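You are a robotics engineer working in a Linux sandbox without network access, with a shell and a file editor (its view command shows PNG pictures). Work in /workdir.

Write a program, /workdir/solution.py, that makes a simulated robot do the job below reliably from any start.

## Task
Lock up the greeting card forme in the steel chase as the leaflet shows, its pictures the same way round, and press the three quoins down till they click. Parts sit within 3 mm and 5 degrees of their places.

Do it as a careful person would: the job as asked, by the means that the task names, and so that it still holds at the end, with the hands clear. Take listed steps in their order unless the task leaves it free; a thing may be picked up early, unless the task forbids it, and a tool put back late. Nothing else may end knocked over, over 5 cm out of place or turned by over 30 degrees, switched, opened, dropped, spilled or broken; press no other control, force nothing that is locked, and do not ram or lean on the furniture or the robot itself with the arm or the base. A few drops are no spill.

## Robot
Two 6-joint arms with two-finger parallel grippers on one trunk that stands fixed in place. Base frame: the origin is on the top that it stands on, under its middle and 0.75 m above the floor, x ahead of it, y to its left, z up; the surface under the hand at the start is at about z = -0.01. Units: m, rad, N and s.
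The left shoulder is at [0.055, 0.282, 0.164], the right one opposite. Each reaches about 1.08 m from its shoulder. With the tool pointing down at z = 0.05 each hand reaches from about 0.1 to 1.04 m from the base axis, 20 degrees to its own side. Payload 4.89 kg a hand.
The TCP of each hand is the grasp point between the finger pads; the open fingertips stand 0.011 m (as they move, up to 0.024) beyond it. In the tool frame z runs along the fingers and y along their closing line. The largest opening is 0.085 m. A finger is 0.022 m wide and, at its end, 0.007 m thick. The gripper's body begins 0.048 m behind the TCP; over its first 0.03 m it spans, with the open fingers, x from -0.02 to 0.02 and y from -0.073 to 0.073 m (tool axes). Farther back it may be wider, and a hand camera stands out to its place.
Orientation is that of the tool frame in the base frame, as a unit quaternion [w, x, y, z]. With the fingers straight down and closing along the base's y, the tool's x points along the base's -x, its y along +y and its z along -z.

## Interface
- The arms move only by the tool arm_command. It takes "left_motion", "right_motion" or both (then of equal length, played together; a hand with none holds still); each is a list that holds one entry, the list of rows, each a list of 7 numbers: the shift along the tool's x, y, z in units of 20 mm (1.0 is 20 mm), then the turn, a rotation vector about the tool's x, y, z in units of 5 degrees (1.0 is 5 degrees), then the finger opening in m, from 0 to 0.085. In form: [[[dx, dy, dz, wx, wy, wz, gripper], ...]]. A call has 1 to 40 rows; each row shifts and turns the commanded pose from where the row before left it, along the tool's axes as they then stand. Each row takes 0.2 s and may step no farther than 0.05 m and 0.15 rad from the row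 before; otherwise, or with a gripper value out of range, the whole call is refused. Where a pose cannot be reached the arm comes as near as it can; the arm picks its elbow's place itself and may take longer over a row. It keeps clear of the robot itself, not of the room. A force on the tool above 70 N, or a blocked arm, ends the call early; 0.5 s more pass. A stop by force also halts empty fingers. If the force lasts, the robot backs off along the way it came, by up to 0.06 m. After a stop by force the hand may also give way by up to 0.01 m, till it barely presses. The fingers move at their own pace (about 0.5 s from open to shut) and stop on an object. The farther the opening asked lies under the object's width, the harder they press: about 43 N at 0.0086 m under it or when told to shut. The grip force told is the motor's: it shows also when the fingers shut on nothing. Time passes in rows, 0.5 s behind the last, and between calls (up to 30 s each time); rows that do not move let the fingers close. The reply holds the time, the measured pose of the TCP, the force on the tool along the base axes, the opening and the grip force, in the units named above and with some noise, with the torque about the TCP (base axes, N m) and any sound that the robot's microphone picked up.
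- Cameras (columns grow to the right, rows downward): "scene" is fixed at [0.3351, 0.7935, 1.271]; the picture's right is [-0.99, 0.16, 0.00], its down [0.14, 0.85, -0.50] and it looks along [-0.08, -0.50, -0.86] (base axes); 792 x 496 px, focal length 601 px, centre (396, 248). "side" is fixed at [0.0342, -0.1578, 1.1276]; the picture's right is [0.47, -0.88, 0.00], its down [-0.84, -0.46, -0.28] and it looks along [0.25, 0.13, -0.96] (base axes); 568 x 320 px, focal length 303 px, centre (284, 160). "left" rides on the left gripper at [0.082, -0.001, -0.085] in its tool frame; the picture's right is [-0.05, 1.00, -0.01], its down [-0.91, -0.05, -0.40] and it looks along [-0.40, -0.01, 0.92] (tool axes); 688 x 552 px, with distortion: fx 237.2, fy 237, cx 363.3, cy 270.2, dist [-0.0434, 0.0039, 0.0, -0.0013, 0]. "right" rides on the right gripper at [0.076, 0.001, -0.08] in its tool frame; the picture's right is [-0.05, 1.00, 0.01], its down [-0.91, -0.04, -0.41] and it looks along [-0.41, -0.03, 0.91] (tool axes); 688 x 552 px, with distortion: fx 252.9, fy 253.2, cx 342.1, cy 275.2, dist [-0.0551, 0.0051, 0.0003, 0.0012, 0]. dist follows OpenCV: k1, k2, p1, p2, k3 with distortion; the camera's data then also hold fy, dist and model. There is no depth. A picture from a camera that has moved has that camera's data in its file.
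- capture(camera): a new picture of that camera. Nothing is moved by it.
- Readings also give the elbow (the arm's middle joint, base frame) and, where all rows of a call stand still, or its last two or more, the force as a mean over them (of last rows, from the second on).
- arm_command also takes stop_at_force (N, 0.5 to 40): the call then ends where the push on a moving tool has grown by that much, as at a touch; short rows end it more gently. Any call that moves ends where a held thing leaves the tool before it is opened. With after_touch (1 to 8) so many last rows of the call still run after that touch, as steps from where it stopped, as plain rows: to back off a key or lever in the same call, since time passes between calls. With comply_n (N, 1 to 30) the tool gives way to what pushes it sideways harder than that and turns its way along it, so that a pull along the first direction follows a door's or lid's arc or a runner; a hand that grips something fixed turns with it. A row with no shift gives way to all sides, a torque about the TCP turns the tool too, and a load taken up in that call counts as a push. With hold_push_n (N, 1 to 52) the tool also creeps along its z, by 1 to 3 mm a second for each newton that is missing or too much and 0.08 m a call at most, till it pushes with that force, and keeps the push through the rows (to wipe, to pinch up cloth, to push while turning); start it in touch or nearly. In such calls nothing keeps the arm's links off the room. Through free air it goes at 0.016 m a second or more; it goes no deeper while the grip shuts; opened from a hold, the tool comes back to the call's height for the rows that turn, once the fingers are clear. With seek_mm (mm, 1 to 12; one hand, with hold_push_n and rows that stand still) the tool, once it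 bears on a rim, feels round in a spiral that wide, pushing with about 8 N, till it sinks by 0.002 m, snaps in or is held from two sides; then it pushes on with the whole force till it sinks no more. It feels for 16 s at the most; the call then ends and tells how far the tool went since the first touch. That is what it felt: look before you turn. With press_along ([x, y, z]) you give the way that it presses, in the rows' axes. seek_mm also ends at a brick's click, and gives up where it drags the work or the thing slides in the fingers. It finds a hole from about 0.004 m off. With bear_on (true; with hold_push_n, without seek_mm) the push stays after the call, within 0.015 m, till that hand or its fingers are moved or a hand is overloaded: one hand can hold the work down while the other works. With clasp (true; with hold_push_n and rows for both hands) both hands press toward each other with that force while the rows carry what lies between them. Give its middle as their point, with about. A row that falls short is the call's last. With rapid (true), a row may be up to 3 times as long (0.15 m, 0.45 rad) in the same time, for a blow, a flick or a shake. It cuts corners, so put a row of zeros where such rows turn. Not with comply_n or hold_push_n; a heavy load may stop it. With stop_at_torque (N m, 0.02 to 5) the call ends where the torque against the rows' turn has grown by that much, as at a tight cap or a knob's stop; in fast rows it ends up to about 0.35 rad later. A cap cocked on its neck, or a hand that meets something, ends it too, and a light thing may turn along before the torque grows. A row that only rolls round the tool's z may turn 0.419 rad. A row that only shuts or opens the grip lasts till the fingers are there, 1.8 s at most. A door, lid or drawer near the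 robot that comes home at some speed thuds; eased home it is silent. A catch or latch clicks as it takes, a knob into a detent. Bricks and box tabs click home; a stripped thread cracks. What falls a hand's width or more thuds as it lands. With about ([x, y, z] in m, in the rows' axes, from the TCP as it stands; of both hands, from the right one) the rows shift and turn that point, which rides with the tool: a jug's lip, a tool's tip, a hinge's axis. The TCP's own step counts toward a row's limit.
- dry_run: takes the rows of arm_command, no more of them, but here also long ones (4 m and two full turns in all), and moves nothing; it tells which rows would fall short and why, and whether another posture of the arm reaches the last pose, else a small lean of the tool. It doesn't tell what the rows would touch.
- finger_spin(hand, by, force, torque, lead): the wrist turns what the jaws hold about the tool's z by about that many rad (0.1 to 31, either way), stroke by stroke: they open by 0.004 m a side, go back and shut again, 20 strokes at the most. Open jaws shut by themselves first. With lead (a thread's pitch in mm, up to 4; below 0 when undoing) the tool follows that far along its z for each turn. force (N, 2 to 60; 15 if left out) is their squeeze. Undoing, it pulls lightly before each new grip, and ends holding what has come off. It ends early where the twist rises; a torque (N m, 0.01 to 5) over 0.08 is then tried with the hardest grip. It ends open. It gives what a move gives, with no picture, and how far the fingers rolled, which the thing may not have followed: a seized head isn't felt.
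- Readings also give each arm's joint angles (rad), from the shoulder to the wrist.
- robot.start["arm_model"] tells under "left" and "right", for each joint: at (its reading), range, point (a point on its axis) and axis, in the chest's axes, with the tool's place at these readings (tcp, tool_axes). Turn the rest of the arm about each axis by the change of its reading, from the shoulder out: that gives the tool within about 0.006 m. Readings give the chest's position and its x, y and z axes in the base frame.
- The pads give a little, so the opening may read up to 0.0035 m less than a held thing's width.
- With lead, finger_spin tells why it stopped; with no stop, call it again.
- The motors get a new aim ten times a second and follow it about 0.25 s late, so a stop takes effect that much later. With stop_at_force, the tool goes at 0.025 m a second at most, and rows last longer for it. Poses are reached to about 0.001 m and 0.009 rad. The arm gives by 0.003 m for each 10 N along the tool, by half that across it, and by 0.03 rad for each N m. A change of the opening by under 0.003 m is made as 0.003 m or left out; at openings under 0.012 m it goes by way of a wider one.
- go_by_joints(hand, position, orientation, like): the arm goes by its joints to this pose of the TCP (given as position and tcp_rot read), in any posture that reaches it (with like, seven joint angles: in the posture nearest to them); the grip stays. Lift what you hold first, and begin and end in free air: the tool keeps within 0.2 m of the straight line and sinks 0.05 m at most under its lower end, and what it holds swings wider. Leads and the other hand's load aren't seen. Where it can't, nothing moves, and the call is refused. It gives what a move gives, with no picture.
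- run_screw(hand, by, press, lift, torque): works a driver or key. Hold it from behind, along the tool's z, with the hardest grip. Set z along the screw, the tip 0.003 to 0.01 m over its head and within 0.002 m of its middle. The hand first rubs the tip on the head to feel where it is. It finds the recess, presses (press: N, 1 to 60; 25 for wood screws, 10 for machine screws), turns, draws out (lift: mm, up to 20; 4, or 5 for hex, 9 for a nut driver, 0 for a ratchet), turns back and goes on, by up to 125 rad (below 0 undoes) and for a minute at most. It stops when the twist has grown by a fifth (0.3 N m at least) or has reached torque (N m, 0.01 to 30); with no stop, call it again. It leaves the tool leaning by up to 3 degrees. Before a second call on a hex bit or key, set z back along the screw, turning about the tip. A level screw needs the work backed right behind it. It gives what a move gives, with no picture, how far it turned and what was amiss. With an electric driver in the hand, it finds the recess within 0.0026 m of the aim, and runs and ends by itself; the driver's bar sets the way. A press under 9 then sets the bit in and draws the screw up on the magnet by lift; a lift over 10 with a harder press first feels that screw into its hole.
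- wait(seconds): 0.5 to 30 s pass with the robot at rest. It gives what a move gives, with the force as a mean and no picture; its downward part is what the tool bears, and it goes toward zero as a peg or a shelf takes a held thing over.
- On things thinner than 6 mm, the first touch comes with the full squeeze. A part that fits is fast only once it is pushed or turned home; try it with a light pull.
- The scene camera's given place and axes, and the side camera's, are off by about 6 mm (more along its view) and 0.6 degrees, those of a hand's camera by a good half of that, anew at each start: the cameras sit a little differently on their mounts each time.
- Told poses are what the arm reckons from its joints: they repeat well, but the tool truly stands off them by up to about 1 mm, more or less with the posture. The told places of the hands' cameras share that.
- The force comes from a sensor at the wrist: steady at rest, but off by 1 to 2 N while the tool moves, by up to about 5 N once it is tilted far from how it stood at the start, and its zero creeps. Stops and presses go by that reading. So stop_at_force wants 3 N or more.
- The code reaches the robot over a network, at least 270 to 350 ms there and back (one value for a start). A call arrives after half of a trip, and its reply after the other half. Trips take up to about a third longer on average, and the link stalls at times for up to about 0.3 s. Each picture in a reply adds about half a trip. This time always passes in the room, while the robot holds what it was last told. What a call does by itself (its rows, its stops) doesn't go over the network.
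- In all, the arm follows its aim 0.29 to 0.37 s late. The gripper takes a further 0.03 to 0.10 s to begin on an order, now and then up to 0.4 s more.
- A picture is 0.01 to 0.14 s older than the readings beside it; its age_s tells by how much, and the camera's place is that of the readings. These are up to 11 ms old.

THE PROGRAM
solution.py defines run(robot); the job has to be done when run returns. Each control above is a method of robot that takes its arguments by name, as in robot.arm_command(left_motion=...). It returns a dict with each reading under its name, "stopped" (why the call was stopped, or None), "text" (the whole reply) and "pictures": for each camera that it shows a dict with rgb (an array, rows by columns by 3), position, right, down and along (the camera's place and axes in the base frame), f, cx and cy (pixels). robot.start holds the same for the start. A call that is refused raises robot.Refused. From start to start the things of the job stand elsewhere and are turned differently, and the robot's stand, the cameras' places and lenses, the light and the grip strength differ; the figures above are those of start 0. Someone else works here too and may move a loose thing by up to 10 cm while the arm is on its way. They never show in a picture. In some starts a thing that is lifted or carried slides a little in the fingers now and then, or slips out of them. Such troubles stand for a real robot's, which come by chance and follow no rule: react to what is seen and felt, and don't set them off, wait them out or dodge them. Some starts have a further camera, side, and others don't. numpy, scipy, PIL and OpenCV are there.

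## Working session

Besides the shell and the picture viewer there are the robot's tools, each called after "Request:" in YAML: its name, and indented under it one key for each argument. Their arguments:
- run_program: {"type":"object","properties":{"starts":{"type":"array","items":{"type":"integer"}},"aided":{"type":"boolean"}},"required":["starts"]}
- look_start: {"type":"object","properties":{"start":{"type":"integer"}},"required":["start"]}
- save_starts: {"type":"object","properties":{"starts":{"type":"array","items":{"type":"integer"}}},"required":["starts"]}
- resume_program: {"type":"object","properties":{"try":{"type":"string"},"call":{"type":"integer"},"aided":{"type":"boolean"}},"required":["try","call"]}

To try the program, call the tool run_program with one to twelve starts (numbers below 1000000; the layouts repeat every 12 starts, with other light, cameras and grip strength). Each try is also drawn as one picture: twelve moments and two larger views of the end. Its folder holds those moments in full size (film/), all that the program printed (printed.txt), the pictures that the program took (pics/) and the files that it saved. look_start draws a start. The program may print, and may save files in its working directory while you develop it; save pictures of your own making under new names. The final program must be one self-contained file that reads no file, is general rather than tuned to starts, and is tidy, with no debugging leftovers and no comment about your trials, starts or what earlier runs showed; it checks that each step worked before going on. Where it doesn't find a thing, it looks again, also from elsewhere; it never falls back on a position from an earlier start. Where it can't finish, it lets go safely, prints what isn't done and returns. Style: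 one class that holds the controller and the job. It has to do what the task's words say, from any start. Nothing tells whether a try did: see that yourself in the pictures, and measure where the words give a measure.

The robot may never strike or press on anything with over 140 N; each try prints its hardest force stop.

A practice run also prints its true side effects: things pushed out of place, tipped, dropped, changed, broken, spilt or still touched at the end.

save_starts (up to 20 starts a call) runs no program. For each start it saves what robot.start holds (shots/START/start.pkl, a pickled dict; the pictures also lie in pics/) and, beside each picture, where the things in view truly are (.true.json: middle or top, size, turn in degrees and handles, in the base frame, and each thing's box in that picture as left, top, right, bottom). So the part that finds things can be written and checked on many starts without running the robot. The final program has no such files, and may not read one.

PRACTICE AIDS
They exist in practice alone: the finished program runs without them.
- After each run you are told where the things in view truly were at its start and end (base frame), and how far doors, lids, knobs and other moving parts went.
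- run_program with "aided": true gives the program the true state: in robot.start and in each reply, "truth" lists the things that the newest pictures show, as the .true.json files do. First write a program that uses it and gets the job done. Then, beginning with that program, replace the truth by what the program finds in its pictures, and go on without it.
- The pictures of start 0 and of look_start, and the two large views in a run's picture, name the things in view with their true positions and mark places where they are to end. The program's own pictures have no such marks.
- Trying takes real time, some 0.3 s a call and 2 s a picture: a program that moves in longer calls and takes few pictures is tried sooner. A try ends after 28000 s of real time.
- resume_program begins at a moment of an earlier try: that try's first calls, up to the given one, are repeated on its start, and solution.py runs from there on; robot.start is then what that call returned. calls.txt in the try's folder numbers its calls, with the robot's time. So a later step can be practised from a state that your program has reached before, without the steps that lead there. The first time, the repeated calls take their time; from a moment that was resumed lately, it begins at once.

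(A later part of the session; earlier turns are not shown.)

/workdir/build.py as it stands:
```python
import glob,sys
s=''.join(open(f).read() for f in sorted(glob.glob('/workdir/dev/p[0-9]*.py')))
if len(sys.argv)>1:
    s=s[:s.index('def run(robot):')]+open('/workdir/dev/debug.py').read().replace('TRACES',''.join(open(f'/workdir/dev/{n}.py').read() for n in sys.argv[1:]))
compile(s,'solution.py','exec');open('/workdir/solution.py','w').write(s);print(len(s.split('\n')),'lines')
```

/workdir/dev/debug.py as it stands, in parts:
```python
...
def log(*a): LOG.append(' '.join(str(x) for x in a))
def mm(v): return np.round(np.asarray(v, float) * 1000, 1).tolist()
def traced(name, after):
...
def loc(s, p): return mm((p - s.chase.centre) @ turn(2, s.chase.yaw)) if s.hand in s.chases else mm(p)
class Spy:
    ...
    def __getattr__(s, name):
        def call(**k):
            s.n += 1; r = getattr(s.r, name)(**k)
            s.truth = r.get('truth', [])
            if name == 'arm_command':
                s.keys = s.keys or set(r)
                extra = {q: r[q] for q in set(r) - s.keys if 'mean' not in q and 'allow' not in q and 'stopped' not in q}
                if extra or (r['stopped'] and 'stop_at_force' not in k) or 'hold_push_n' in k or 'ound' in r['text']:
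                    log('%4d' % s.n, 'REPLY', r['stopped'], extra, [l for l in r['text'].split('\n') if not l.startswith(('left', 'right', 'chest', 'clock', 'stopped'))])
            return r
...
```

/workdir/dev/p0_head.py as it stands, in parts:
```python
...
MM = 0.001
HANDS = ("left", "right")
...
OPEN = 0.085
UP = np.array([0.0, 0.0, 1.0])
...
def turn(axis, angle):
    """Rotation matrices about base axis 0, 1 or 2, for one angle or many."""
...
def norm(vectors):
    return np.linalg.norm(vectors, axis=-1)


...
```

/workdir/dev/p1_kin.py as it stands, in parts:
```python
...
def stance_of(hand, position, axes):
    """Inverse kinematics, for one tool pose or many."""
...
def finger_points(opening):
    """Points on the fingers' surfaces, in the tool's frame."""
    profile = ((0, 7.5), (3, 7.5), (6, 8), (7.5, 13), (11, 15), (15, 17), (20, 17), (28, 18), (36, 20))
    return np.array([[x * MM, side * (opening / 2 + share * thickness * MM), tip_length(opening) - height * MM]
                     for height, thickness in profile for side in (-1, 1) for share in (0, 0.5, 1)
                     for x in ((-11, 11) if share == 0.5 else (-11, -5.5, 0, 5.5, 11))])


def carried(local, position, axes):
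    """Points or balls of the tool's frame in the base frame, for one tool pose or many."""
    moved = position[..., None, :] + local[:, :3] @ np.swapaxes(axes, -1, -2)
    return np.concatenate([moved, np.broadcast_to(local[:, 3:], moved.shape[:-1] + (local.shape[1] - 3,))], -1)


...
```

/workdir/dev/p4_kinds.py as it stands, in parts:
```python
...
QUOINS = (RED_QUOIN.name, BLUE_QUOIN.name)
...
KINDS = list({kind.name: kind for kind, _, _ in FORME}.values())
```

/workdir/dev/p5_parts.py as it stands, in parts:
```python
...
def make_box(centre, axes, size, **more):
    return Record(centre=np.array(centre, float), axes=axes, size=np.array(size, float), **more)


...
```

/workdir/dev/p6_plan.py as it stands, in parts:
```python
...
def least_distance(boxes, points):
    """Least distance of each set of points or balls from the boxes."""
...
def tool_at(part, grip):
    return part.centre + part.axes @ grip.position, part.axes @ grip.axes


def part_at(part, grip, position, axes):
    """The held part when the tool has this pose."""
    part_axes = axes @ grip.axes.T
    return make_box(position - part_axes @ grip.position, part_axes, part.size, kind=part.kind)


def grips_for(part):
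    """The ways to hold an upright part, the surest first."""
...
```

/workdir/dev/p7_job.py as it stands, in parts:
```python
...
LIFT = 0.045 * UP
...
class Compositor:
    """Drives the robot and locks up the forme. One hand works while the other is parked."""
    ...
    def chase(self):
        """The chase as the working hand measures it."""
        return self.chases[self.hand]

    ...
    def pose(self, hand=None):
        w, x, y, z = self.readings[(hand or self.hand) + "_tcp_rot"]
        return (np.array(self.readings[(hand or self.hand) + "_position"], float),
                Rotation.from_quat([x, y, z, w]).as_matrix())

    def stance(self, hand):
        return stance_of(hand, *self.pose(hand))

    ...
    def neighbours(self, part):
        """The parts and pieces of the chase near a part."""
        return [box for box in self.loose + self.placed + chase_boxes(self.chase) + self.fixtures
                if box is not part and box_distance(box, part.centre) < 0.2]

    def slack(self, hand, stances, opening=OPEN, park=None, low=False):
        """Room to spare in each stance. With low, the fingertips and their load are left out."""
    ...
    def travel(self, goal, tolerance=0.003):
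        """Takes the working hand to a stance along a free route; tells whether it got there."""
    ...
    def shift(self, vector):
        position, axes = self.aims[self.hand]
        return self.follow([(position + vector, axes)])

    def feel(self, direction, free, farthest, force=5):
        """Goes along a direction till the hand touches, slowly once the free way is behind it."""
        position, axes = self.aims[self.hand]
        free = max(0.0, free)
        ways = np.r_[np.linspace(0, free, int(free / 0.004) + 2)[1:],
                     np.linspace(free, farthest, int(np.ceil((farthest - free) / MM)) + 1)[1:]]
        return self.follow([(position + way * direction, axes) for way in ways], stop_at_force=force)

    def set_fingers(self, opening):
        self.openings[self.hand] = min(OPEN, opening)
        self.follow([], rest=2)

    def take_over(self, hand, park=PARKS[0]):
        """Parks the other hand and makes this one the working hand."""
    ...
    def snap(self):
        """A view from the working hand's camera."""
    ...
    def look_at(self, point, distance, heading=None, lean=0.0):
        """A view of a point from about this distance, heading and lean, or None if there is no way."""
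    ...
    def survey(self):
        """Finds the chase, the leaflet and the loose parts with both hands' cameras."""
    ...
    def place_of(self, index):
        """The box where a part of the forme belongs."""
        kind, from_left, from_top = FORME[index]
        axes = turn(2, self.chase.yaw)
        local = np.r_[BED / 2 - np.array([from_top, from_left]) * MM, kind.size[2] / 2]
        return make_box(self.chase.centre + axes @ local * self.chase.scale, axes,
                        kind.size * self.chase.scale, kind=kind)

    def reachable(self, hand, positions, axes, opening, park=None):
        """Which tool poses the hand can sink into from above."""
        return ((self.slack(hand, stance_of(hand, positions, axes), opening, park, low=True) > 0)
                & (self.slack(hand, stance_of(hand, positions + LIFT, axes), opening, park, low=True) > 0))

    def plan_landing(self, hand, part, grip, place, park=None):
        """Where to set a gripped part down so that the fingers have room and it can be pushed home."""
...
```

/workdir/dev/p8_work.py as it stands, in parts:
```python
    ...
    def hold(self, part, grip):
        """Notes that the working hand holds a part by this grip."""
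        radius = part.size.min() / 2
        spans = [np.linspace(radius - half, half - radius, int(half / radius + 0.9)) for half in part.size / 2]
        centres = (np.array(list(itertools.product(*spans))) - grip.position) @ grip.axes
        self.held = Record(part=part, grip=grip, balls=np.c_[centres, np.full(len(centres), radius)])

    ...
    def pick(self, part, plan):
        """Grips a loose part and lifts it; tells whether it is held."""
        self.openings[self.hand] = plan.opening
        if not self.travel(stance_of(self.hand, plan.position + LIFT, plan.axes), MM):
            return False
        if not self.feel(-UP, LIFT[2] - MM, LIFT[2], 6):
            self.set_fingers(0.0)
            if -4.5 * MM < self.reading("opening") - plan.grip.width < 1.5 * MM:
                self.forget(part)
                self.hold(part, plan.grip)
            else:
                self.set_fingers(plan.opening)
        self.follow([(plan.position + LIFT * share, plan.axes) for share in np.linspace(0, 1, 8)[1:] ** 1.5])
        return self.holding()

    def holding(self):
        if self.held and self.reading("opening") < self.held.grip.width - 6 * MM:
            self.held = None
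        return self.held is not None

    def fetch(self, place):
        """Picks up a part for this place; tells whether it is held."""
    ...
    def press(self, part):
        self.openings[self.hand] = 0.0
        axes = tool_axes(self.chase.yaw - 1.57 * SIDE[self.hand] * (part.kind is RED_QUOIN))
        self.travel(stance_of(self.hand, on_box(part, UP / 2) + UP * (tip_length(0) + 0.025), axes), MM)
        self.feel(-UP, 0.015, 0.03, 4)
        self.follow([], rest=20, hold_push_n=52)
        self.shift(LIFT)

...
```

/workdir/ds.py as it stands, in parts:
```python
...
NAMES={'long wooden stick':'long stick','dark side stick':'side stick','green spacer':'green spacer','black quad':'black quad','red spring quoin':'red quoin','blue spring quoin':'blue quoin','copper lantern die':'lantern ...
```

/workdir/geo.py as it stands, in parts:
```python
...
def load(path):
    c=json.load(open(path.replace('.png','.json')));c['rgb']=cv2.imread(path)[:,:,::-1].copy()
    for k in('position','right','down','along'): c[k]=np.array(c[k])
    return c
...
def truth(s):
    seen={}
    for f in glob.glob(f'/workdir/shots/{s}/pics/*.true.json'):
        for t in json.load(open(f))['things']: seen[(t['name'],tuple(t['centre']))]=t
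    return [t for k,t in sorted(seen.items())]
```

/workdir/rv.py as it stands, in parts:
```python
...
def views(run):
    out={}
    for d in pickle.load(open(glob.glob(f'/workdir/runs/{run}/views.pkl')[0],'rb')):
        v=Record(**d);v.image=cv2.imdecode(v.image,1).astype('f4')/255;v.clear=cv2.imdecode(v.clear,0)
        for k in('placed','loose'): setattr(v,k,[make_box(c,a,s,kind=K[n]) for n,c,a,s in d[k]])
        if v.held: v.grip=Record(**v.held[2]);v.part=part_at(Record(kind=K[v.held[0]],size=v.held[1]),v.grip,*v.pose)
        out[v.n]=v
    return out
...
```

```bash
cd /workdir; cat > lg.sh <<'E'
#!/bin/bash
# lg.sh run pattern
grep -hE "$2" runs/$1/log.txt | sed 's/score //; s/sight //; s/, / /g; s/the commanded pose.*got//; s/the force on the tool changed by as much as was asked/touch/' | cut -c1-${3:-130}
E
chmod +x lg.sh; ./lg.sh 010_start11 'check_grip|seat|False|REPLY|LOST|calib|survey'; tail -3 runs/010_start11/calls.txt | cut -c1-200
```

```text
  20 l calibrate [297.4 -124.4 -0.2] yaw 6.53 scale 0.9601 0.95 n 7 (6s)
  45 r calibrate [296.8 -123.6 -1.1] yaw 6.68 scale 0.9612 0.95 n 7 (6s)
  51 r survey [] n=16 fixtures 3 (63s)
 119 REPLY stopped in row 14 (right hand): the held thing left the tool; the commanded pose is now the measured one {} []
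 119 r set_down LOST 
 128 r check_grip 0.90 0.67 shift [-1.8 -0.0 1.1] turn -0.7 
 144 r seat True [0.1 0.1 0.0] 
 153 r check_grip 0.81 0.50 shift [0.5 -0.0 -0.9] turn 1.1 
 169 r seat True [0.2 0.1 0.0] 
 180 l check_grip 0.63 0.64 shift [-1.5 0.0 0.5] turn -0.8 
 196 l seat True [0.5 0.6 0.0] 
 205 l check_grip 0.85 0.60 shift [0.3 0.0 -1.1] turn 2.4 
 221 l seat True [0.3 1.2 0.0] 
 229 l check_grip 0.62 0.64 shift [-1.8 -0.0 0.6] turn -0.3 
 245 l seat True [0.6 1.0 0.0] 
 255 r check_grip 0.80 0.50 shift [1.3 -0.0 -0.6] turn 0.9 
 271 r seat True [0.4 1.1 0.0] 
 277 REPLY stopped in row 6 (right hand): the held thing left the tool; the commanded pose is now the measured one {} []
 277 r pick False open-width -15.1 force 17.3 
 287 r check_grip 0.88 0.65 shift [0.2 0.0 -0.6] turn 0.1 
 304 r seat True [0.6 0.2 0.0] 
 312 r check_grip 0.61 0.50 shift [0.4 0.0 0.4] turn -2.2 
 329 r seat True [0.8 0.2 0.0] 
 338 r check_grip 0.83 0.60 shift [1.1 -0.0 -0.6] turn 1.1 
 354 r seat True [1.0 0.3 0.0] 
 363 r check_grip 0.86 0.50 shift [-1.1 -0.0 1.3] turn 0.2 
 380 r seat True [1.0 1.0 0.0] 
 388 r check_grip 0.61 0.50 shift [-1.1 -0.0 1.2] turn -1.2 
 406 r seat True [0.8 0.7 0.0] 
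 419 r check_grip 0.56 0.44 shift [-1.7 -0.0 -1.8] turn -1.9 
 435 r seat True [0.1 -0.6 0.0] 
 441 REPLY stopped in row 7 (right hand): the held thing left the tool; the commanded pose is now the measured one {} []
 441 r pick False open-width -15.1 force 18.6 
 452 r check_grip 0.59 0.62 shift [-0.6 0.0 0.0] turn -0.4 
 471 l seat True [0.6 -0.1 0.0] 
 479 l check_grip 0.89 0.69 shift [-2.2 0.0 1.6] turn -3.3 
477 1175.9 s arm_command
478 1182.1 s arm_command
479 1182.4 s capture
```

```bash
cd /workdir; ./lg.sh 010_start11 'pick True' | awk '{printf "%s:%s ",$1,$6}'; python - <<'E'
from ds import *
import base64
C=pickle.load(open('chases.pkl','rb'));L=pickle.load(open('leaflets.pkl','rb'))
D=[({h:C[s,h] for h in HANDS},L[s],[{k:t[k] for k in('name','centre','yaw')} for t in truth(s)]) for s in range(12)]
open('dev/known.py','w').write(f'''
import base64
DATA = pickle.loads(base64.b64decode({base64.b64encode(pickle.dumps(D))!r})); NAMES = {NAMES!r}; K = {{k.name: k for k in KINDS}}
def true_part(s, t):
    k = K[NAMES[t['name']]]
    return make_box([*t['centre'][:2], s.level + k.size[2] * s.chase.scale / 2], turn(2, np.radians(t['yaw'] + 90)), k.size * s.chase.scale, kind=k, trust=0.6, range=0.4, view=None, score=0.9, sight=1)
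def known_survey(s):
    T = s.robot.start['truth']; s.chases, leaf, parts = [d for d in DATA if any(t['centre'][:2] == T[0]['centre'][:2] for t in d[2])][0]
    dz = np.mean([u['centre'][2] - t['centre'][2] for u in T for t in parts if t['centre'][:2] == u['centre'][:2]])
    for c in s.chases.values(): c.centre = c.centre + UP * dz
    for s.hand in HANDS: s.shift(UP * max(0.0, 0.36 - s.pose()[0][2]))
    s.fixtures = [leaf]; s.take_over('right'); s.loose = [true_part(s, t) for t in parts]
''')
E
cat > dev/slips.py <<'E'
def work(s):
    known_survey(s)
    def seen(part, near):
        s.snap(); T = [t for t in s.robot.truth if NAMES[t['name']] == part.kind.name]
        return min(T, key=lambda t: norm(near - t['centre'])) if T else None
    for i in s.rng.permutation(16):
        part = s.loose[i]; deep = i % 2
        for g in grips_for(part)[:4]:
            if deep: g.position = g.position - UP * (0.006 if part.kind.name in QUOINS else 0.004)
            p, R = tool_at(part, g); o = min(OPEN, g.width + 0.016)
            if s.reachable(s.hand, p[None], R[None], o)[0] and least_distance(s.neighbours(part), carried(finger_points(o), p, R)) > 0.002: break
        else: continue
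        row = dict(kind=part.kind.name, deep=deep, lost=None); keep = list(s.loose)
        if not s.pick(part, Record(position=p, axes=R, grip=g, opening=o)): row['lost'] = 'lift'
        else:
            home = s.stance(s.hand); away = home.copy(); away[:2] = (0.45, 0.5) if home[0] < -0.4 else (-1.1, 0.5)
            if s.slack(s.hand, away[None], g.width)[0] < 0: away[:2] = (-0.9, 0.35)
            for name, goal in (('out', away), ('back', home)):
                s.travel(goal)
                if not s.holding(): row['lost'] = name; break
        if not row['lost']:
            q = part_at(part, g, *s.pose()); t = seen(part, q.centre)
            if t: row.update(slide=mm((t['centre'] - q.centre) @ R), tilt=t['tilt'])
            s.feel(-UP, 0.04, 0.05)
            if not s.holding(): row['lost'] = 'down'
            s.set_fingers(o); s.held = None; s.shift(LIFT)
        else:
            row['why'] = s.readings['stopped']; q = part_at(part, g, *s.pose()); s.openings[s.hand] = OPEN; s.shift(0.1 * UP); t = seen(part, q.centre)
            if t: row.update(fell=mm(t['centre'] - q.centre), tilt=t['tilt'])
        s.loose = keep; log(row)
Compositor.work = work
traced('snap', keep)
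E
python build.py known slips
```

```text
118:0.2 125:0.2 150:0.1 178:0.2 202:-0.1 227:0.2 253:0.1 285:0.2 310:0.0 335:0.0 360:0.0 386:0.0 415:1.3 450:0.2 477:-0.0 1437 lines
```

Request:
run_program:
  starts: [6,11,0,3,4,5]
  aided: true

```text
start 6: the program ran to its end; ended at 465 s after 149 calls; force stops 0; side effects: none; picture: runs/011_start6/film.png
truly, at the start (base frame, m): long wooden stick middle [0.15, -0.093, -0.001], turned -106.0 degrees; copper lantern die middle [0.134, 0.185, 0.002], turned 176.0 degrees; green spacer middle [0.278, -0.285, 0.0], turned 120.0 degrees; big brass die middle [0.35, -0.456, 0.002], turned -37.0 degrees; green spacer middle [0.204, -0.268, 0.0], turned 96.0 degrees; copper lantern die middle [0.319, 0.156, 0.002], turned 115.0 degrees; long wooden stick middle [0.415, 0.285, -0.001], turned -93.0 degrees; black quad middle [0.463, -0.097, 0.0], turned -116.0 degrees; long brass die middle [0.37, -0.227, 0.002], turned 68.0 degrees; small coin die middle [0.447, -0.347, 0.002], turned -107.0 degrees; black quad middle [0.465, -0.202, 0.0], turned 14.0 degrees; long wooden stick middle [0.332, 0.349, -0.001], turned -53.0 degrees; dark side stick middle [0.456, 0.071, -0.001], turned 163.0 degrees; red spring quoin middle [0.441, -0.022, 0.0], turned 174.0 degrees; red spring quoin middle [0.457, -0.405, 0.0], turned -67.0 degrees; blue spring quoin middle [0.41, 0.14, 0.0], turned -95.0 degrees
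truly, at the end (base frame, m): long wooden stick middle [0.151, -0.094, -0.001], turned -106.0 degrees; copper lantern die middle [0.135, 0.185, 0.002], turned 176.0 degrees; green spacer middle [0.28, -0.285, 0.0], turned 120.0 degrees; big brass die middle [0.301, -0.02, 0.006], turned 40.0 degrees; green spacer middle [0.204, -0.268, 0.0], turned 96.0 degrees; copper lantern die middle [0.32, 0.156, 0.002], turned 115.0 degrees; long wooden stick middle [0.416, 0.284, -0.001], turned -93.0 degrees; black quad middle [0.57, -0.367, 0.0], turned -149.0 degrees; long brass die middle [0.37, -0.227, 0.002], turned 68.0 degrees; small coin die middle [0.448, -0.347, 0.002], turned -107.0 degrees; black quad middle [0.466, -0.2, 0.0], turned 14.0 degrees; long wooden stick middle [0.331, 0.35, -0.001], turned -53.0 degrees; dark side stick middle [0.458, 0.072, -0.001], turned 163.0 degrees; red spring quoin middle [0.441, -0.023, 0.0], turned 174.0 degrees; red spring quoin middle [0.457, -0.405, 0.0], turned -67.0 degrees; blue spring quoin middle [0.411, 0.139, 0.0], turned -95.0 degrees
calls 149 pictures 14 cpu 4 clock 465.3

start 11: the program ran to its end; ended at 402 s after 132 calls; force stops 0; side effects: none; picture: runs/011_start11/film.png
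truly, at the start (base frame, m): long wooden stick middle [0.352, 0.212, 0.003], turned -162.0 degrees; copper lantern die middle [0.146, 0.232, 0.006], turned 118.0 degrees; green spacer middle [0.108, -0.255, 0.004], turned 77.0 degrees; big brass die middle [0.442, -0.327, 0.006], turned -40.0 degrees; green spacer middle [0.197, -0.256, 0.004], turned -82.0 degrees; copper lantern die middle [0.301, -0.559, 0.006], turned -132.0 degrees; long wooden stick middle [0.343, 0.082, 0.003], turned -97.0 degrees; black quad middle [0.439, -0.103, 0.004], turned -119.0 degrees; long brass die middle [0.516, -0.276, 0.006], turned 72.0 degrees; small coin die middle [0.286, -0.274, 0.006], turned 179.0 degrees; black quad middle [0.344, -0.482, 0.004], turned -135.0 degrees; long wooden stick middle [0.165, 0.013, 0.003], turned 96.0 degrees; dark side stick middle [0.109, -0.11, 0.003], turned -17.0 degrees; red spring quoin middle [0.195, 0.144, 0.004], turned 48.0 degrees; red spring quoin middle [0.416, -0.206, 0.004], turned -107.0 degrees; blue spring quoin middle [0.434, 0.315, 0.004], turned 110.0 degrees
truly, at the end (base frame, m): long wooden stick middle [0.349, 0.212, 0.003], turned -162.0 degrees; copper lantern die middle [0.153, 0.234, 0.006], turned 134.0 degrees; green spacer middle [0.108, -0.255, 0.004], turned 77.0 degrees; big brass die middle [0.443, -0.327, 0.006], turned -40.0 degrees; green spacer middle [0.197, -0.256, 0.004], turned -82.0 degrees; copper lantern die middle [0.302, -0.557, 0.006], turned -132.0 degrees; long wooden stick middle [0.315, 0.085, 0.003], turned -94.0 degrees; black quad middle [0.439, -0.103, 0.004], turned -119.0 degrees; long brass die middle [0.515, -0.278, 0.006], turned 72.0 degrees; small coin die middle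 [0.286, -0.274, 0.006], turned 179.0 degrees; black quad middle [0.343, -0.482, 0.004], turned -135.0 degrees; long wooden stick middle [0.165, 0.013, 0.003], turned 96.0 degrees; dark side stick middle [0.108, -0.112, 0.003], turned -17.0 degrees; red spring quoin middle [0.195, 0.143, 0.004], turned 48.0 degrees; red spring quoin middle [0.416, -0.207, 0.004], turned -107.0 degrees; blue spring quoin middle [0.434, 0.315, 0.004], turned 110.0 degrees
calls 132 pictures 12 cpu 3 clock 402.1

start 0: the program ran to its end; ended at 323 s after 112 calls; force stops 0; side effects: none; picture: runs/011_start0/film.png
truly, at the start (base frame, m): long wooden stick middle [0.185, 0.17, -0.001], turned 83.0 degrees; copper lantern die middle [0.237, -0.478, 0.002], turned -96.0 degrees; green spacer middle [0.459, -0.072, 0.0], turned 102.0 degrees; big brass die middle [0.296, -0.325, 0.002], turned -115.0 degrees; green spacer middle [0.229, 0.246, 0.0], turned 175.0 degrees; copper lantern die middle [0.375, -0.179, 0.002], turned -116.0 degrees; long wooden stick middle [0.444, 0.071, -0.001], turned -60.0 degrees; black quad middle [0.339, -0.368, 0.0], turned 80.0 degrees; long brass die middle [0.296, -0.216, 0.002], turned 149.0 degrees; small coin die middle [0.101, -0.001, 0.002], turned -111.0 degrees; black quad middle [0.195, -0.329, 0.0], turned -17.0 degrees; long wooden stick middle [0.226, 0.461, -0.001], turned -82.0 degrees; dark side stick middle [0.5, 0.323, -0.001], turned -74.0 degrees; red spring quoin middle [0.462, -0.325, 0.0], turned -135.0 degrees; red spring quoin middle [0.186, 0.298, 0.0], turned 2.0 degrees; blue spring quoin middle [0.488, -0.26, 0.0], turned 118.0 degrees
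truly, at the end (base frame, m): long wooden stick middle [0.186, 0.171, -0.001], turned 83.0 degrees; copper lantern die middle [0.237, -0.478, 0.002], turned -96.0 degrees; green spacer middle [0.459, -0.073, 0.0], turned 102.0 degrees; big brass die middle [0.296, -0.325, 0.002], turned -115.0 degrees; green spacer middle [0.23, 0.246, 0.0], turned 175.0 degrees; copper lantern die middle [0.374, -0.18, 0.002], turned -116.0 degrees; long wooden stick middle [0.445, 0.073, -0.001], turned -60.0 degrees; black quad middle [0.338, -0.367, 0.0], turned 80.0 degrees; long brass die middle [0.297, -0.216, 0.002], turned 149.0 degrees; small coin die middle [0.101, -0.001, 0.002], turned -111.0 degrees; black quad middle [0.195, -0.329, 0.0], turned -17.0 degrees; long wooden stick middle [0.226, 0.461, -0.001], turned -82.0 degrees; dark side stick middle [0.5, 0.323, -0.001], turned -74.0 degrees; red spring quoin middle [0.462, -0.326, 0.0], turned -135.0 degrees; red spring quoin middle [0.186, 0.299, 0.0], turned 2.0 degrees; blue spring quoin middle [0.477, -0.247, 0.0], turned 154.0 degrees
calls 112 pictures 10 cpu 2 clock 322.9

start 3: the program ran to its end; ended at 478 s after 143 calls; force stops 0; side effects: none; picture: runs/011_start3/film.png
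truly, at the start (base frame, m): long wooden stick middle [0.406, 0.143, 0.002], turned -111.0 degrees; copper lantern die middle [0.22, -0.321, 0.005], turned -1.0 degrees; green spacer middle [0.45, 0.046, 0.003], turned 22.0 degrees; big brass die middle [-0.001, -0.229, 0.005], turned 74.0 degrees; green spacer middle [0.328, 0.026, 0.003], turned -61.0 degrees; copper lantern die middle [0.363, -0.292, 0.005], turned 130.0 degrees; long wooden stick middle [0.172, 0.288, 0.002], turned -158.0 degrees; black quad middle [0.329, -0.402, 0.003], turned 130.0 degrees; long brass die middle [0.263, -0.489, 0.005], turned 103.0 degrees; small coin die middle [0.448, -0.508, 0.005], turned -50.0 degrees; black quad middle [0.312, 0.36, 0.003], turned -145.0 degrees; long wooden stick middle [0.432, 0.321, 0.002], turned 111.0 degrees; dark side stick middle [0.154, -0.017, 0.002], turned -44.0 degrees; red spring quoin middle [0.154, -0.494, 0.003], turned -158.0 degrees; red spring quoin middle [0.2, 0.178, 0.003], turned 87.0 degrees; blue spring quoin middle [0.139, -0.168, 0.003], turned -27.0 degrees
truly, at the end (base frame, m): long wooden stick middle [0.406, 0.143, 0.002], turned -111.0 degrees; copper lantern die middle [0.22, -0.321, 0.005], turned -1.0 degrees; green spacer middle [0.45, 0.045, 0.003], turned 22.0 degrees; big brass die middle [-0.001, -0.229, 0.005], turned 74.0 degrees; green spacer middle [0.329, 0.026, 0.003], turned -61.0 degrees; copper lantern die middle [0.361, -0.292, 0.005], turned 130.0 degrees; long wooden stick middle [0.172, 0.288, 0.002], turned -158.0 degrees; black quad middle [0.33, -0.401, 0.003], turned 130.0 degrees; long brass die middle [0.263, -0.489, 0.005], turned 103.0 degrees; small coin die middle [0.447, -0.509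, 0.005], turned -50.0 degrees; black quad middle [0.31, 0.36, 0.003], turned -145.0 degrees; long wooden stick middle [0.43, 0.322, 0.002], turned 111.0 degrees; dark side stick middle [0.155, -0.016, 0.002], turned -44.0 degrees; red spring quoin middle [0.154, -0.494, 0.003], turned -158.0 degrees; red spring quoin middle [0.2, 0.179, 0.003], turned 87.0 degrees; blue spring quoin middle [0.138, -0.169, 0.003], turned -27.0 degrees
calls 143 pictures 12 cpu 5 clock 477.6

start 4: the program ran to its end; ended at 386 s after 126 calls; force stops 0; side effects: none; picture: runs/011_start4/film.png
truly, at the start (base frame, m): long wooden stick middle [0.307, 0.357, 0.007], turned 108.0 degrees; copper lantern die middle [0.334, -0.328, 0.01], turned -111.0 degrees; green spacer middle [0.473, 0.12, 0.008], turned -55.0 degrees; big brass die middle [0.371, -0.086, 0.01], turned 42.0 degrees; green spacer middle [0.397, 0.258, 0.008], turned -23.0 degrees; copper lantern die middle [0.267, -0.203, 0.01], turned 74.0 degrees; long wooden stick middle [0.407, 0.568, 0.007], turned -15.0 degrees; black quad middle [0.491, 0.416, 0.008], turned -36.0 degrees; long brass die middle [0.467, 0.066, 0.01], turned -168.0 degrees; small coin die middle [0.037, -0.112, 0.01], turned -129.0 degrees; black quad middle [0.305, -0.068, 0.008], turned 87.0 degrees; long wooden stick middle [0.093, 0.239, 0.007], turned 77.0 degrees; dark side stick middle [0.251, -0.116, 0.007], turned 80.0 degrees; red spring quoin middle [0.552, 0.199, 0.008], turned 86.0 degrees; red spring quoin middle [0.376, -0.198, 0.008], turned 170.0 degrees; blue spring quoin middle [0.187, 0.189, 0.008], turned 7.0 degrees
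truly, at the end (base frame, m): long wooden stick middle [0.308, 0.357, 0.007], turned 108.0 degrees; copper lantern die middle [0.334, -0.328, 0.01], turned -111.0 degrees; green spacer middle [0.473, 0.12, 0.008], turned -55.0 degrees; big brass die middle [0.371, -0.085, 0.01], turned 42.0 degrees; green spacer middle [0.396, 0.257, 0.008], turned -23.0 degrees; copper lantern die middle [0.267, -0.203, 0.01], turned 74.0 degrees; long wooden stick middle [0.407, 0.568, 0.007], turned -15.0 degrees; black quad middle [0.491, 0.416, 0.008], turned -36.0 degrees; long brass die middle [0.467, 0.066, 0.01], turned -168.0 degrees; small coin die middle [0.037, -0.111, 0.01], turned -129.0 degrees; black quad middle [0.305, -0.068, 0.008], turned 87.0 degrees; long wooden stick middle [0.094, 0.239, 0.007], turned 77.0 degrees; dark side stick middle [0.252, -0.116, 0.007], turned 80.0 degrees; red spring quoin middle [0.552, 0.199, 0.008], turned 86.0 degrees; red spring quoin middle [0.376, -0.199, 0.008], turned 170.0 degrees; blue spring quoin middle [0.132, 0.205, 0.008], turned 7.0 degrees
calls 126 pictures 11 cpu 4 clock 386.0

start 5: the program ran to its end; ended at 417 s after 132 calls; force stops 1, the hardest at 70 N; side effects: none; picture: runs/011_start5/film.png
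truly, at the start (base frame, m): long wooden stick middle [0.261, 0.172, 0.004], turned -95.0 degrees; copper lantern die middle [0.373, -0.293, 0.007], turned 100.0 degrees; green spacer middle [0.221, -0.296, 0.005], turned -11.0 degrees; big brass die middle [0.279, -0.242, 0.007], turned -5.0 degrees; green spacer middle [0.125, 0.18, 0.005], turned 116.0 degrees; copper lantern die middle [0.331, 0.305, 0.007], turned -180.0 degrees; long wooden stick middle [0.181, 0.305, 0.004], turned 98.0 degrees; black quad middle [0.204, -0.422, 0.005], turned 139.0 degrees; long brass die middle [0.02, -0.214, 0.007], turned -8.0 degrees; small coin die middle [0.516, -0.025, 0.007], turned -36.0 degrees; black quad middle [0.394, -0.104, 0.005], turned 160.0 degrees; long wooden stick middle [0.408, 0.128, 0.004], turned -32.0 degrees; dark side stick middle [0.186, -0.021, 0.004], turned -166.0 degrees; red spring quoin middle [0.4, -0.483, 0.005], turned -148.0 degrees; red spring quoin middle [0.132, -0.13, 0.005], turned 77.0 degrees; blue spring quoin middle [0.479, -0.055, 0.005], turned -124.0 degrees
truly, at the end (base frame, m): long wooden stick middle [0.262, 0.171, 0.004], turned -95.0 degrees; copper lantern die middle [0.373, -0.291, 0.007], turned 100.0 degrees; green spacer middle [0.221, -0.296, 0.005], turned -11.0 degrees; big brass die middle [0.212, -0.225, 0.007], turned -4.0 degrees; green spacer middle [0.124, 0.18, 0.005], turned 116.0 degrees; copper lantern die middle [0.331, 0.305, 0.007], turned -180.0 degrees; long wooden stick middle [0.181, 0.305, 0.004], turned 98.0 degrees; black quad middle [0.204, -0.422, 0.005], turned 139.0 degrees; long brass die middle [0.02, -0.214, 0.007], turned -8.0 degrees; small coin die middle [0.515, -0.025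, 0.007], turned -36.0 degrees; black quad middle [0.394, -0.104, 0.005], turned 160.0 degrees; long wooden stick middle [0.406, 0.128, 0.004], turned -32.0 degrees; dark side stick middle [0.187, -0.02, 0.004], turned -166.0 degrees; red spring quoin middle [0.399, -0.483, 0.005], turned -148.0 degrees; red spring quoin middle [0.13, -0.131, 0.005], turned 77.0 degrees; blue spring quoin middle [0.478, -0.055, 0.005], turned -124.0 degrees
calls 132 pictures 11 cpu 4 clock 416.7
```

```bash
cd /workdir; python - <<'E'
import glob,numpy as np
for f in sorted(glob.glob('runs/011*/log.txt')):
    R=[eval(l) for l in open(f) if l.startswith('{')];print(f,len(R))
    for r in R:
        if r['lost']: print('  ',r['kind'],int(r['deep']),r['lost'],(r['why'] or '')[11:17],r.get('fell'),r.get('tilt'))
        elif 'slide' in r and (abs(np.array(r['slide'])).max()>1.6 or r['tilt']>1): print('     slide',r['kind'],int(r['deep']),r['slide'],r['tilt'])
E
grep -h REPLY runs/011_start5/log.txt | cut -c1-250
```

```text
runs/011_start0/log.txt 10
   blue quoin 1 lift row 7  [-10.6, 13.5, -45.2] 0
     slide red quoin 0 [0.6, 0.4, 3.2] 1
     slide long die 1 [0.6, -0.4, 4.1] 0
runs/011_start11/log.txt 12
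   long stick 1 lift row 7  [-27.7, 2.9, -42.0] 180
     slide big die 0 [0.2, -0.2, 1.7] 0
   lantern die 0 lift row 7  [5.6, 2.1, -42.5] 0
     slide lantern die 1 [0.7, -0.1, -2.2] 0
     slide long stick 0 [0.8, -0.6, -2.0] 0
     slide long die 1 [-0.5, -0.1, -2.3] 0
runs/011_start3/log.txt 12
     slide black quad 0 [0.3, -0.4, -2.6] 0
     slide lantern die 1 [-0.2, -0.6, -2.1] 0
     slide green spacer 0 [-0.3, 0.1, -2.3] 0
runs/011_start4/log.txt 11
   blue quoin 1 lift  [-55.1, 16.3, -44.4] 0
runs/011_start5/log.txt 11
     slide red quoin 1 [0.4, -0.3, -1.8] 0
runs/011_start6/log.txt 14
     slide long stick 1 [-0.4, -0.2, 2.5] 0
     slide blue quoin 1 [1.7, 0.1, -0.2] 0
   big die 0 back row 10 [-50.0, 68.8, -39.3] 0
   black quad 1 out row 13 [-6.7, 66.8, -43.2] 0
 114 REPLY stopped in row 2 (right hand): the force on the tool passed its limit at 70 N (the readings are from after the stop); the commanded pose is now the measured one {'stops so far': '1, the hardest at 70 N'} ['stops so far: 1, the hardest at 7
 115 REPLY None {'stops so far': '1, the hardest at 70 N'} ['stops so far: 1, the hardest at 70 N']
 116 REPLY None {'stops so far': '1, the hardest at 70 N'} ['stops so far: 1, the hardest at 70 N']
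 117 REPLY None {'stops so far': '1, the hardest at 70 N'} ['stops so far: 1, the hardest at 70 N']
 119 REPLY stopped in row 21 (right hand): the force on the tool changed by as much as was asked; the commanded pose now lies on the row's line, as far along as the tool got {'stops so far': '1, the hardest at 70 N'} ['stops so far: 1, the hardest at
 120 REPLY None {'stops so far': '1, the hardest at 70 N'} ['stops so far: 1, the hardest at 70 N']
 121 REPLY None {'stops so far': '1, the hardest at 70 N'} ['stops so far: 1, the hardest at 70 N']
 122 REPLY None {'stops so far': '1, the hardest at 70 N'} ['stops so far: 1, the hardest at 70 N']
 123 REPLY None {'stops so far': '1, the hardest at 70 N'} ['stops so far: 1, the hardest at 70 N']
 124 REPLY None {'stops so far': '1, the hardest at 70 N'} ['stops so far: 1, the hardest at 70 N']
 125 REPLY None {'stops so far': '1, the hardest at 70 N'} ['stops so far: 1, the hardest at 70 N']
 126 REPLY None {'stops so far': '1, the hardest at 70 N'} ['stops so far: 1, the hardest at 70 N']
 127 REPLY None {'stops so far': '1, the hardest at 70 N'} ['stops so far: 1, the hardest at 70 N']
 128 REPLY None {'stops so far': '1, the hardest at 70 N'} ['stops so far: 1, the hardest at 70 N']
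 130 REPLY stopped in row 20 (right hand): the force on the tool changed by as much as was asked; the commanded pose now lies on the row's line, as far along as the tool got {'stops so far': '1, the hardest at 70 N'} ['stops so far: 1, the hardest at
 131 REPLY None {'stops so far': '1, the hardest at 70 N'} ['stops so far: 1, the hardest at 70 N']
 132 REPLY None {'stops so far': '1, the hardest at 70 N'} ['stops so far: 1, the hardest at 70 N']
```

```bash
cd /workdir; cat > mkresume.py <<'E'
import sys,pickle,base64
run,n=sys.argv[1],int(sys.argv[2])
V=[v for v in pickle.load(open(f'runs/{run}/views.pkl','rb')) if v['n']<=n];v=V[-1]
D=dict(chases={u['hand']:u['chase'] for u in V if u['chase']},**{k:v[k] for k in('hand','placed','loose','fixtures','held')})
open('dev/resume.py','w').write(f'''
import base64
def resumed(s):
    D = pickle.loads(base64.b64decode({base64.b64encode(pickle.dumps(D))!r})); K = {{k.name: k for k in KINDS}}
    s.robot.n = {n}; s.chases, s.hand, s.fixtures = D['chases'], D['hand'], D['fixtures']
    for k in ('placed', 'loose'): setattr(s, k, [make_box(c, a, z, kind=K[n], trust=0.6, range=0.4, view=None, score=0.9, sight=1) for n, c, a, z in D[k]])
    if D['held']:
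        g = Record(**D['held'][2]); s.hold(part_at(Record(kind=K[D['held'][0]], size=D['held'][1]), g, *s.pose()), g); s.openings[s.hand] = g.width - 0.009
Compositor.survey = resumed
''')
E
python mkresume.py 010_start11 479
cat > dev/quoin.py <<'E'
def work(s):
    s.survey()
    def tell(tag):
        s.snap(); log(tag, [(t['name'][:4], loc(s, np.array(t['centre'])), t['tilt'], mm(t['size'])) for t in s.robot.truth if 'quoin' in t['name'] and norm(t['centre'] - s.chase.centre) < 0.13])
    for index in (13, 14, 15):
        for _ in range(3):
            if s.held or s.fetch(s.place_of(index)): break
        place = s.place_of(index); inward = place.axes[:, int(index == 15)]
        landing = s.plan_landing(s.hand, s.held.part, s.held.grip, place); p, R = tool_at(landing, s.held.grip)
        s.travel(stance_of(s.hand, p + LIFT - 0.004 * inward, R), MM); log('target', loc(s, p))
        s.feel(-UP, 0.024, 0.036, 4); s.feel(inward, 0, 0.01, 8); s.feel(-UP, 0, 0.02, 10); tell('down')
        s.set_fingers(s.held.grip.width + 0.004); s.held = None; s.shift(LIFT)
        s.placed.append(Record(**vars(landing), kind=place.kind)); s.look_at(place.centre, 0.16); tell('free')
    for part in s.placed[-3:]:
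        s.press(part); tell('pressed')
    s.press(s.placed[-1])
    s.look_at(s.chase.centre, 0.2)
Compositor.work = work
E
sed -i 's/self.set_fingers(0.0)/self.set_fingers(plan.grip.width - 0.009)/' dev/p8_work.py
sed -i "s/and 'stopped' not in q}/and 'stop' not in q}/" dev/debug.py
python build.py traces resume quoin
```

```text
1433 lines
```

Request:
resume_program:
  try: "010_start11"
  call: 479
  aided: true

```text
start 11: the program ran to its end; ended at 1329 s after 67 calls; force stops 0; side effects: none; picture: runs/012_start11/film.png
truly, at the start (base frame, m): long wooden stick middle [0.352, 0.212, 0.003], turned -162.0 degrees; copper lantern die middle [0.146, 0.232, 0.006], turned 118.0 degrees; green spacer middle [0.108, -0.255, 0.004], turned 77.0 degrees; big brass die middle [0.442, -0.327, 0.006], turned -40.0 degrees; green spacer middle [0.197, -0.256, 0.004], turned -82.0 degrees; copper lantern die middle [0.301, -0.559, 0.006], turned -132.0 degrees; long wooden stick middle [0.343, 0.082, 0.003], turned -97.0 degrees; black quad middle [0.439, -0.103, 0.004], turned -119.0 degrees; long brass die middle [0.516, -0.276, 0.006], turned 72.0 degrees; small coin die middle [0.286, -0.274, 0.006], turned 179.0 degrees; black quad middle [0.344, -0.482, 0.004], turned -135.0 degrees; long wooden stick middle [0.165, 0.013, 0.003], turned 96.0 degrees; dark side stick middle [0.109, -0.11, 0.003], turned -17.0 degrees; red spring quoin middle [0.195, 0.144, 0.004], turned 48.0 degrees; red spring quoin middle [0.416, -0.206, 0.004], turned -107.0 degrees; blue spring quoin middle [0.434, 0.315, 0.004], turned 110.0 degrees
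truly, at the end (base frame, m): long wooden stick middle [0.357, -0.095, 0.007], turned 97.0 degrees; copper lantern die middle [0.32, -0.036, 0.01], turned -83.0 degrees; green spacer middle [0.332, -0.136, 0.008], turned -83.0 degrees; big brass die middle [0.327, -0.098, 0.01], turned -83.0 degrees; green spacer middle [0.323, -0.06, 0.008], turned -83.0 degrees; copper lantern die middle [0.334, -0.161, 0.01], turned -83.0 degrees; long wooden stick middle [0.259, -0.107, 0.007], turned -83.0 degrees; black quad middle [0.27, -0.036, 0.008], turned -173.0 degrees; long brass die middle [0.277, -0.093, 0.01], turned -83.0 degrees; small coin die middle [0.283, -0.15, 0.01], turned -173.0 degrees; black quad middle [0.286, -0.173, 0.008], turned -173.0 degrees; long wooden stick middle [0.297, -0.102, 0.007], turned 97.0 degrees; dark side stick middle [0.318, -0.188, 0.007], turned -83.0 degrees; red spring quoin middle [0.238, -0.154, 0.012], turned -83.0 degrees; red spring quoin middle [0.229, -0.07, 0.012], turned 97.0 degrees; blue spring quoin middle [0.321, -0.207, 0.014], turned 97.0 degrees
calls 546 pictures 15 cpu 2 clock 1328.5
```

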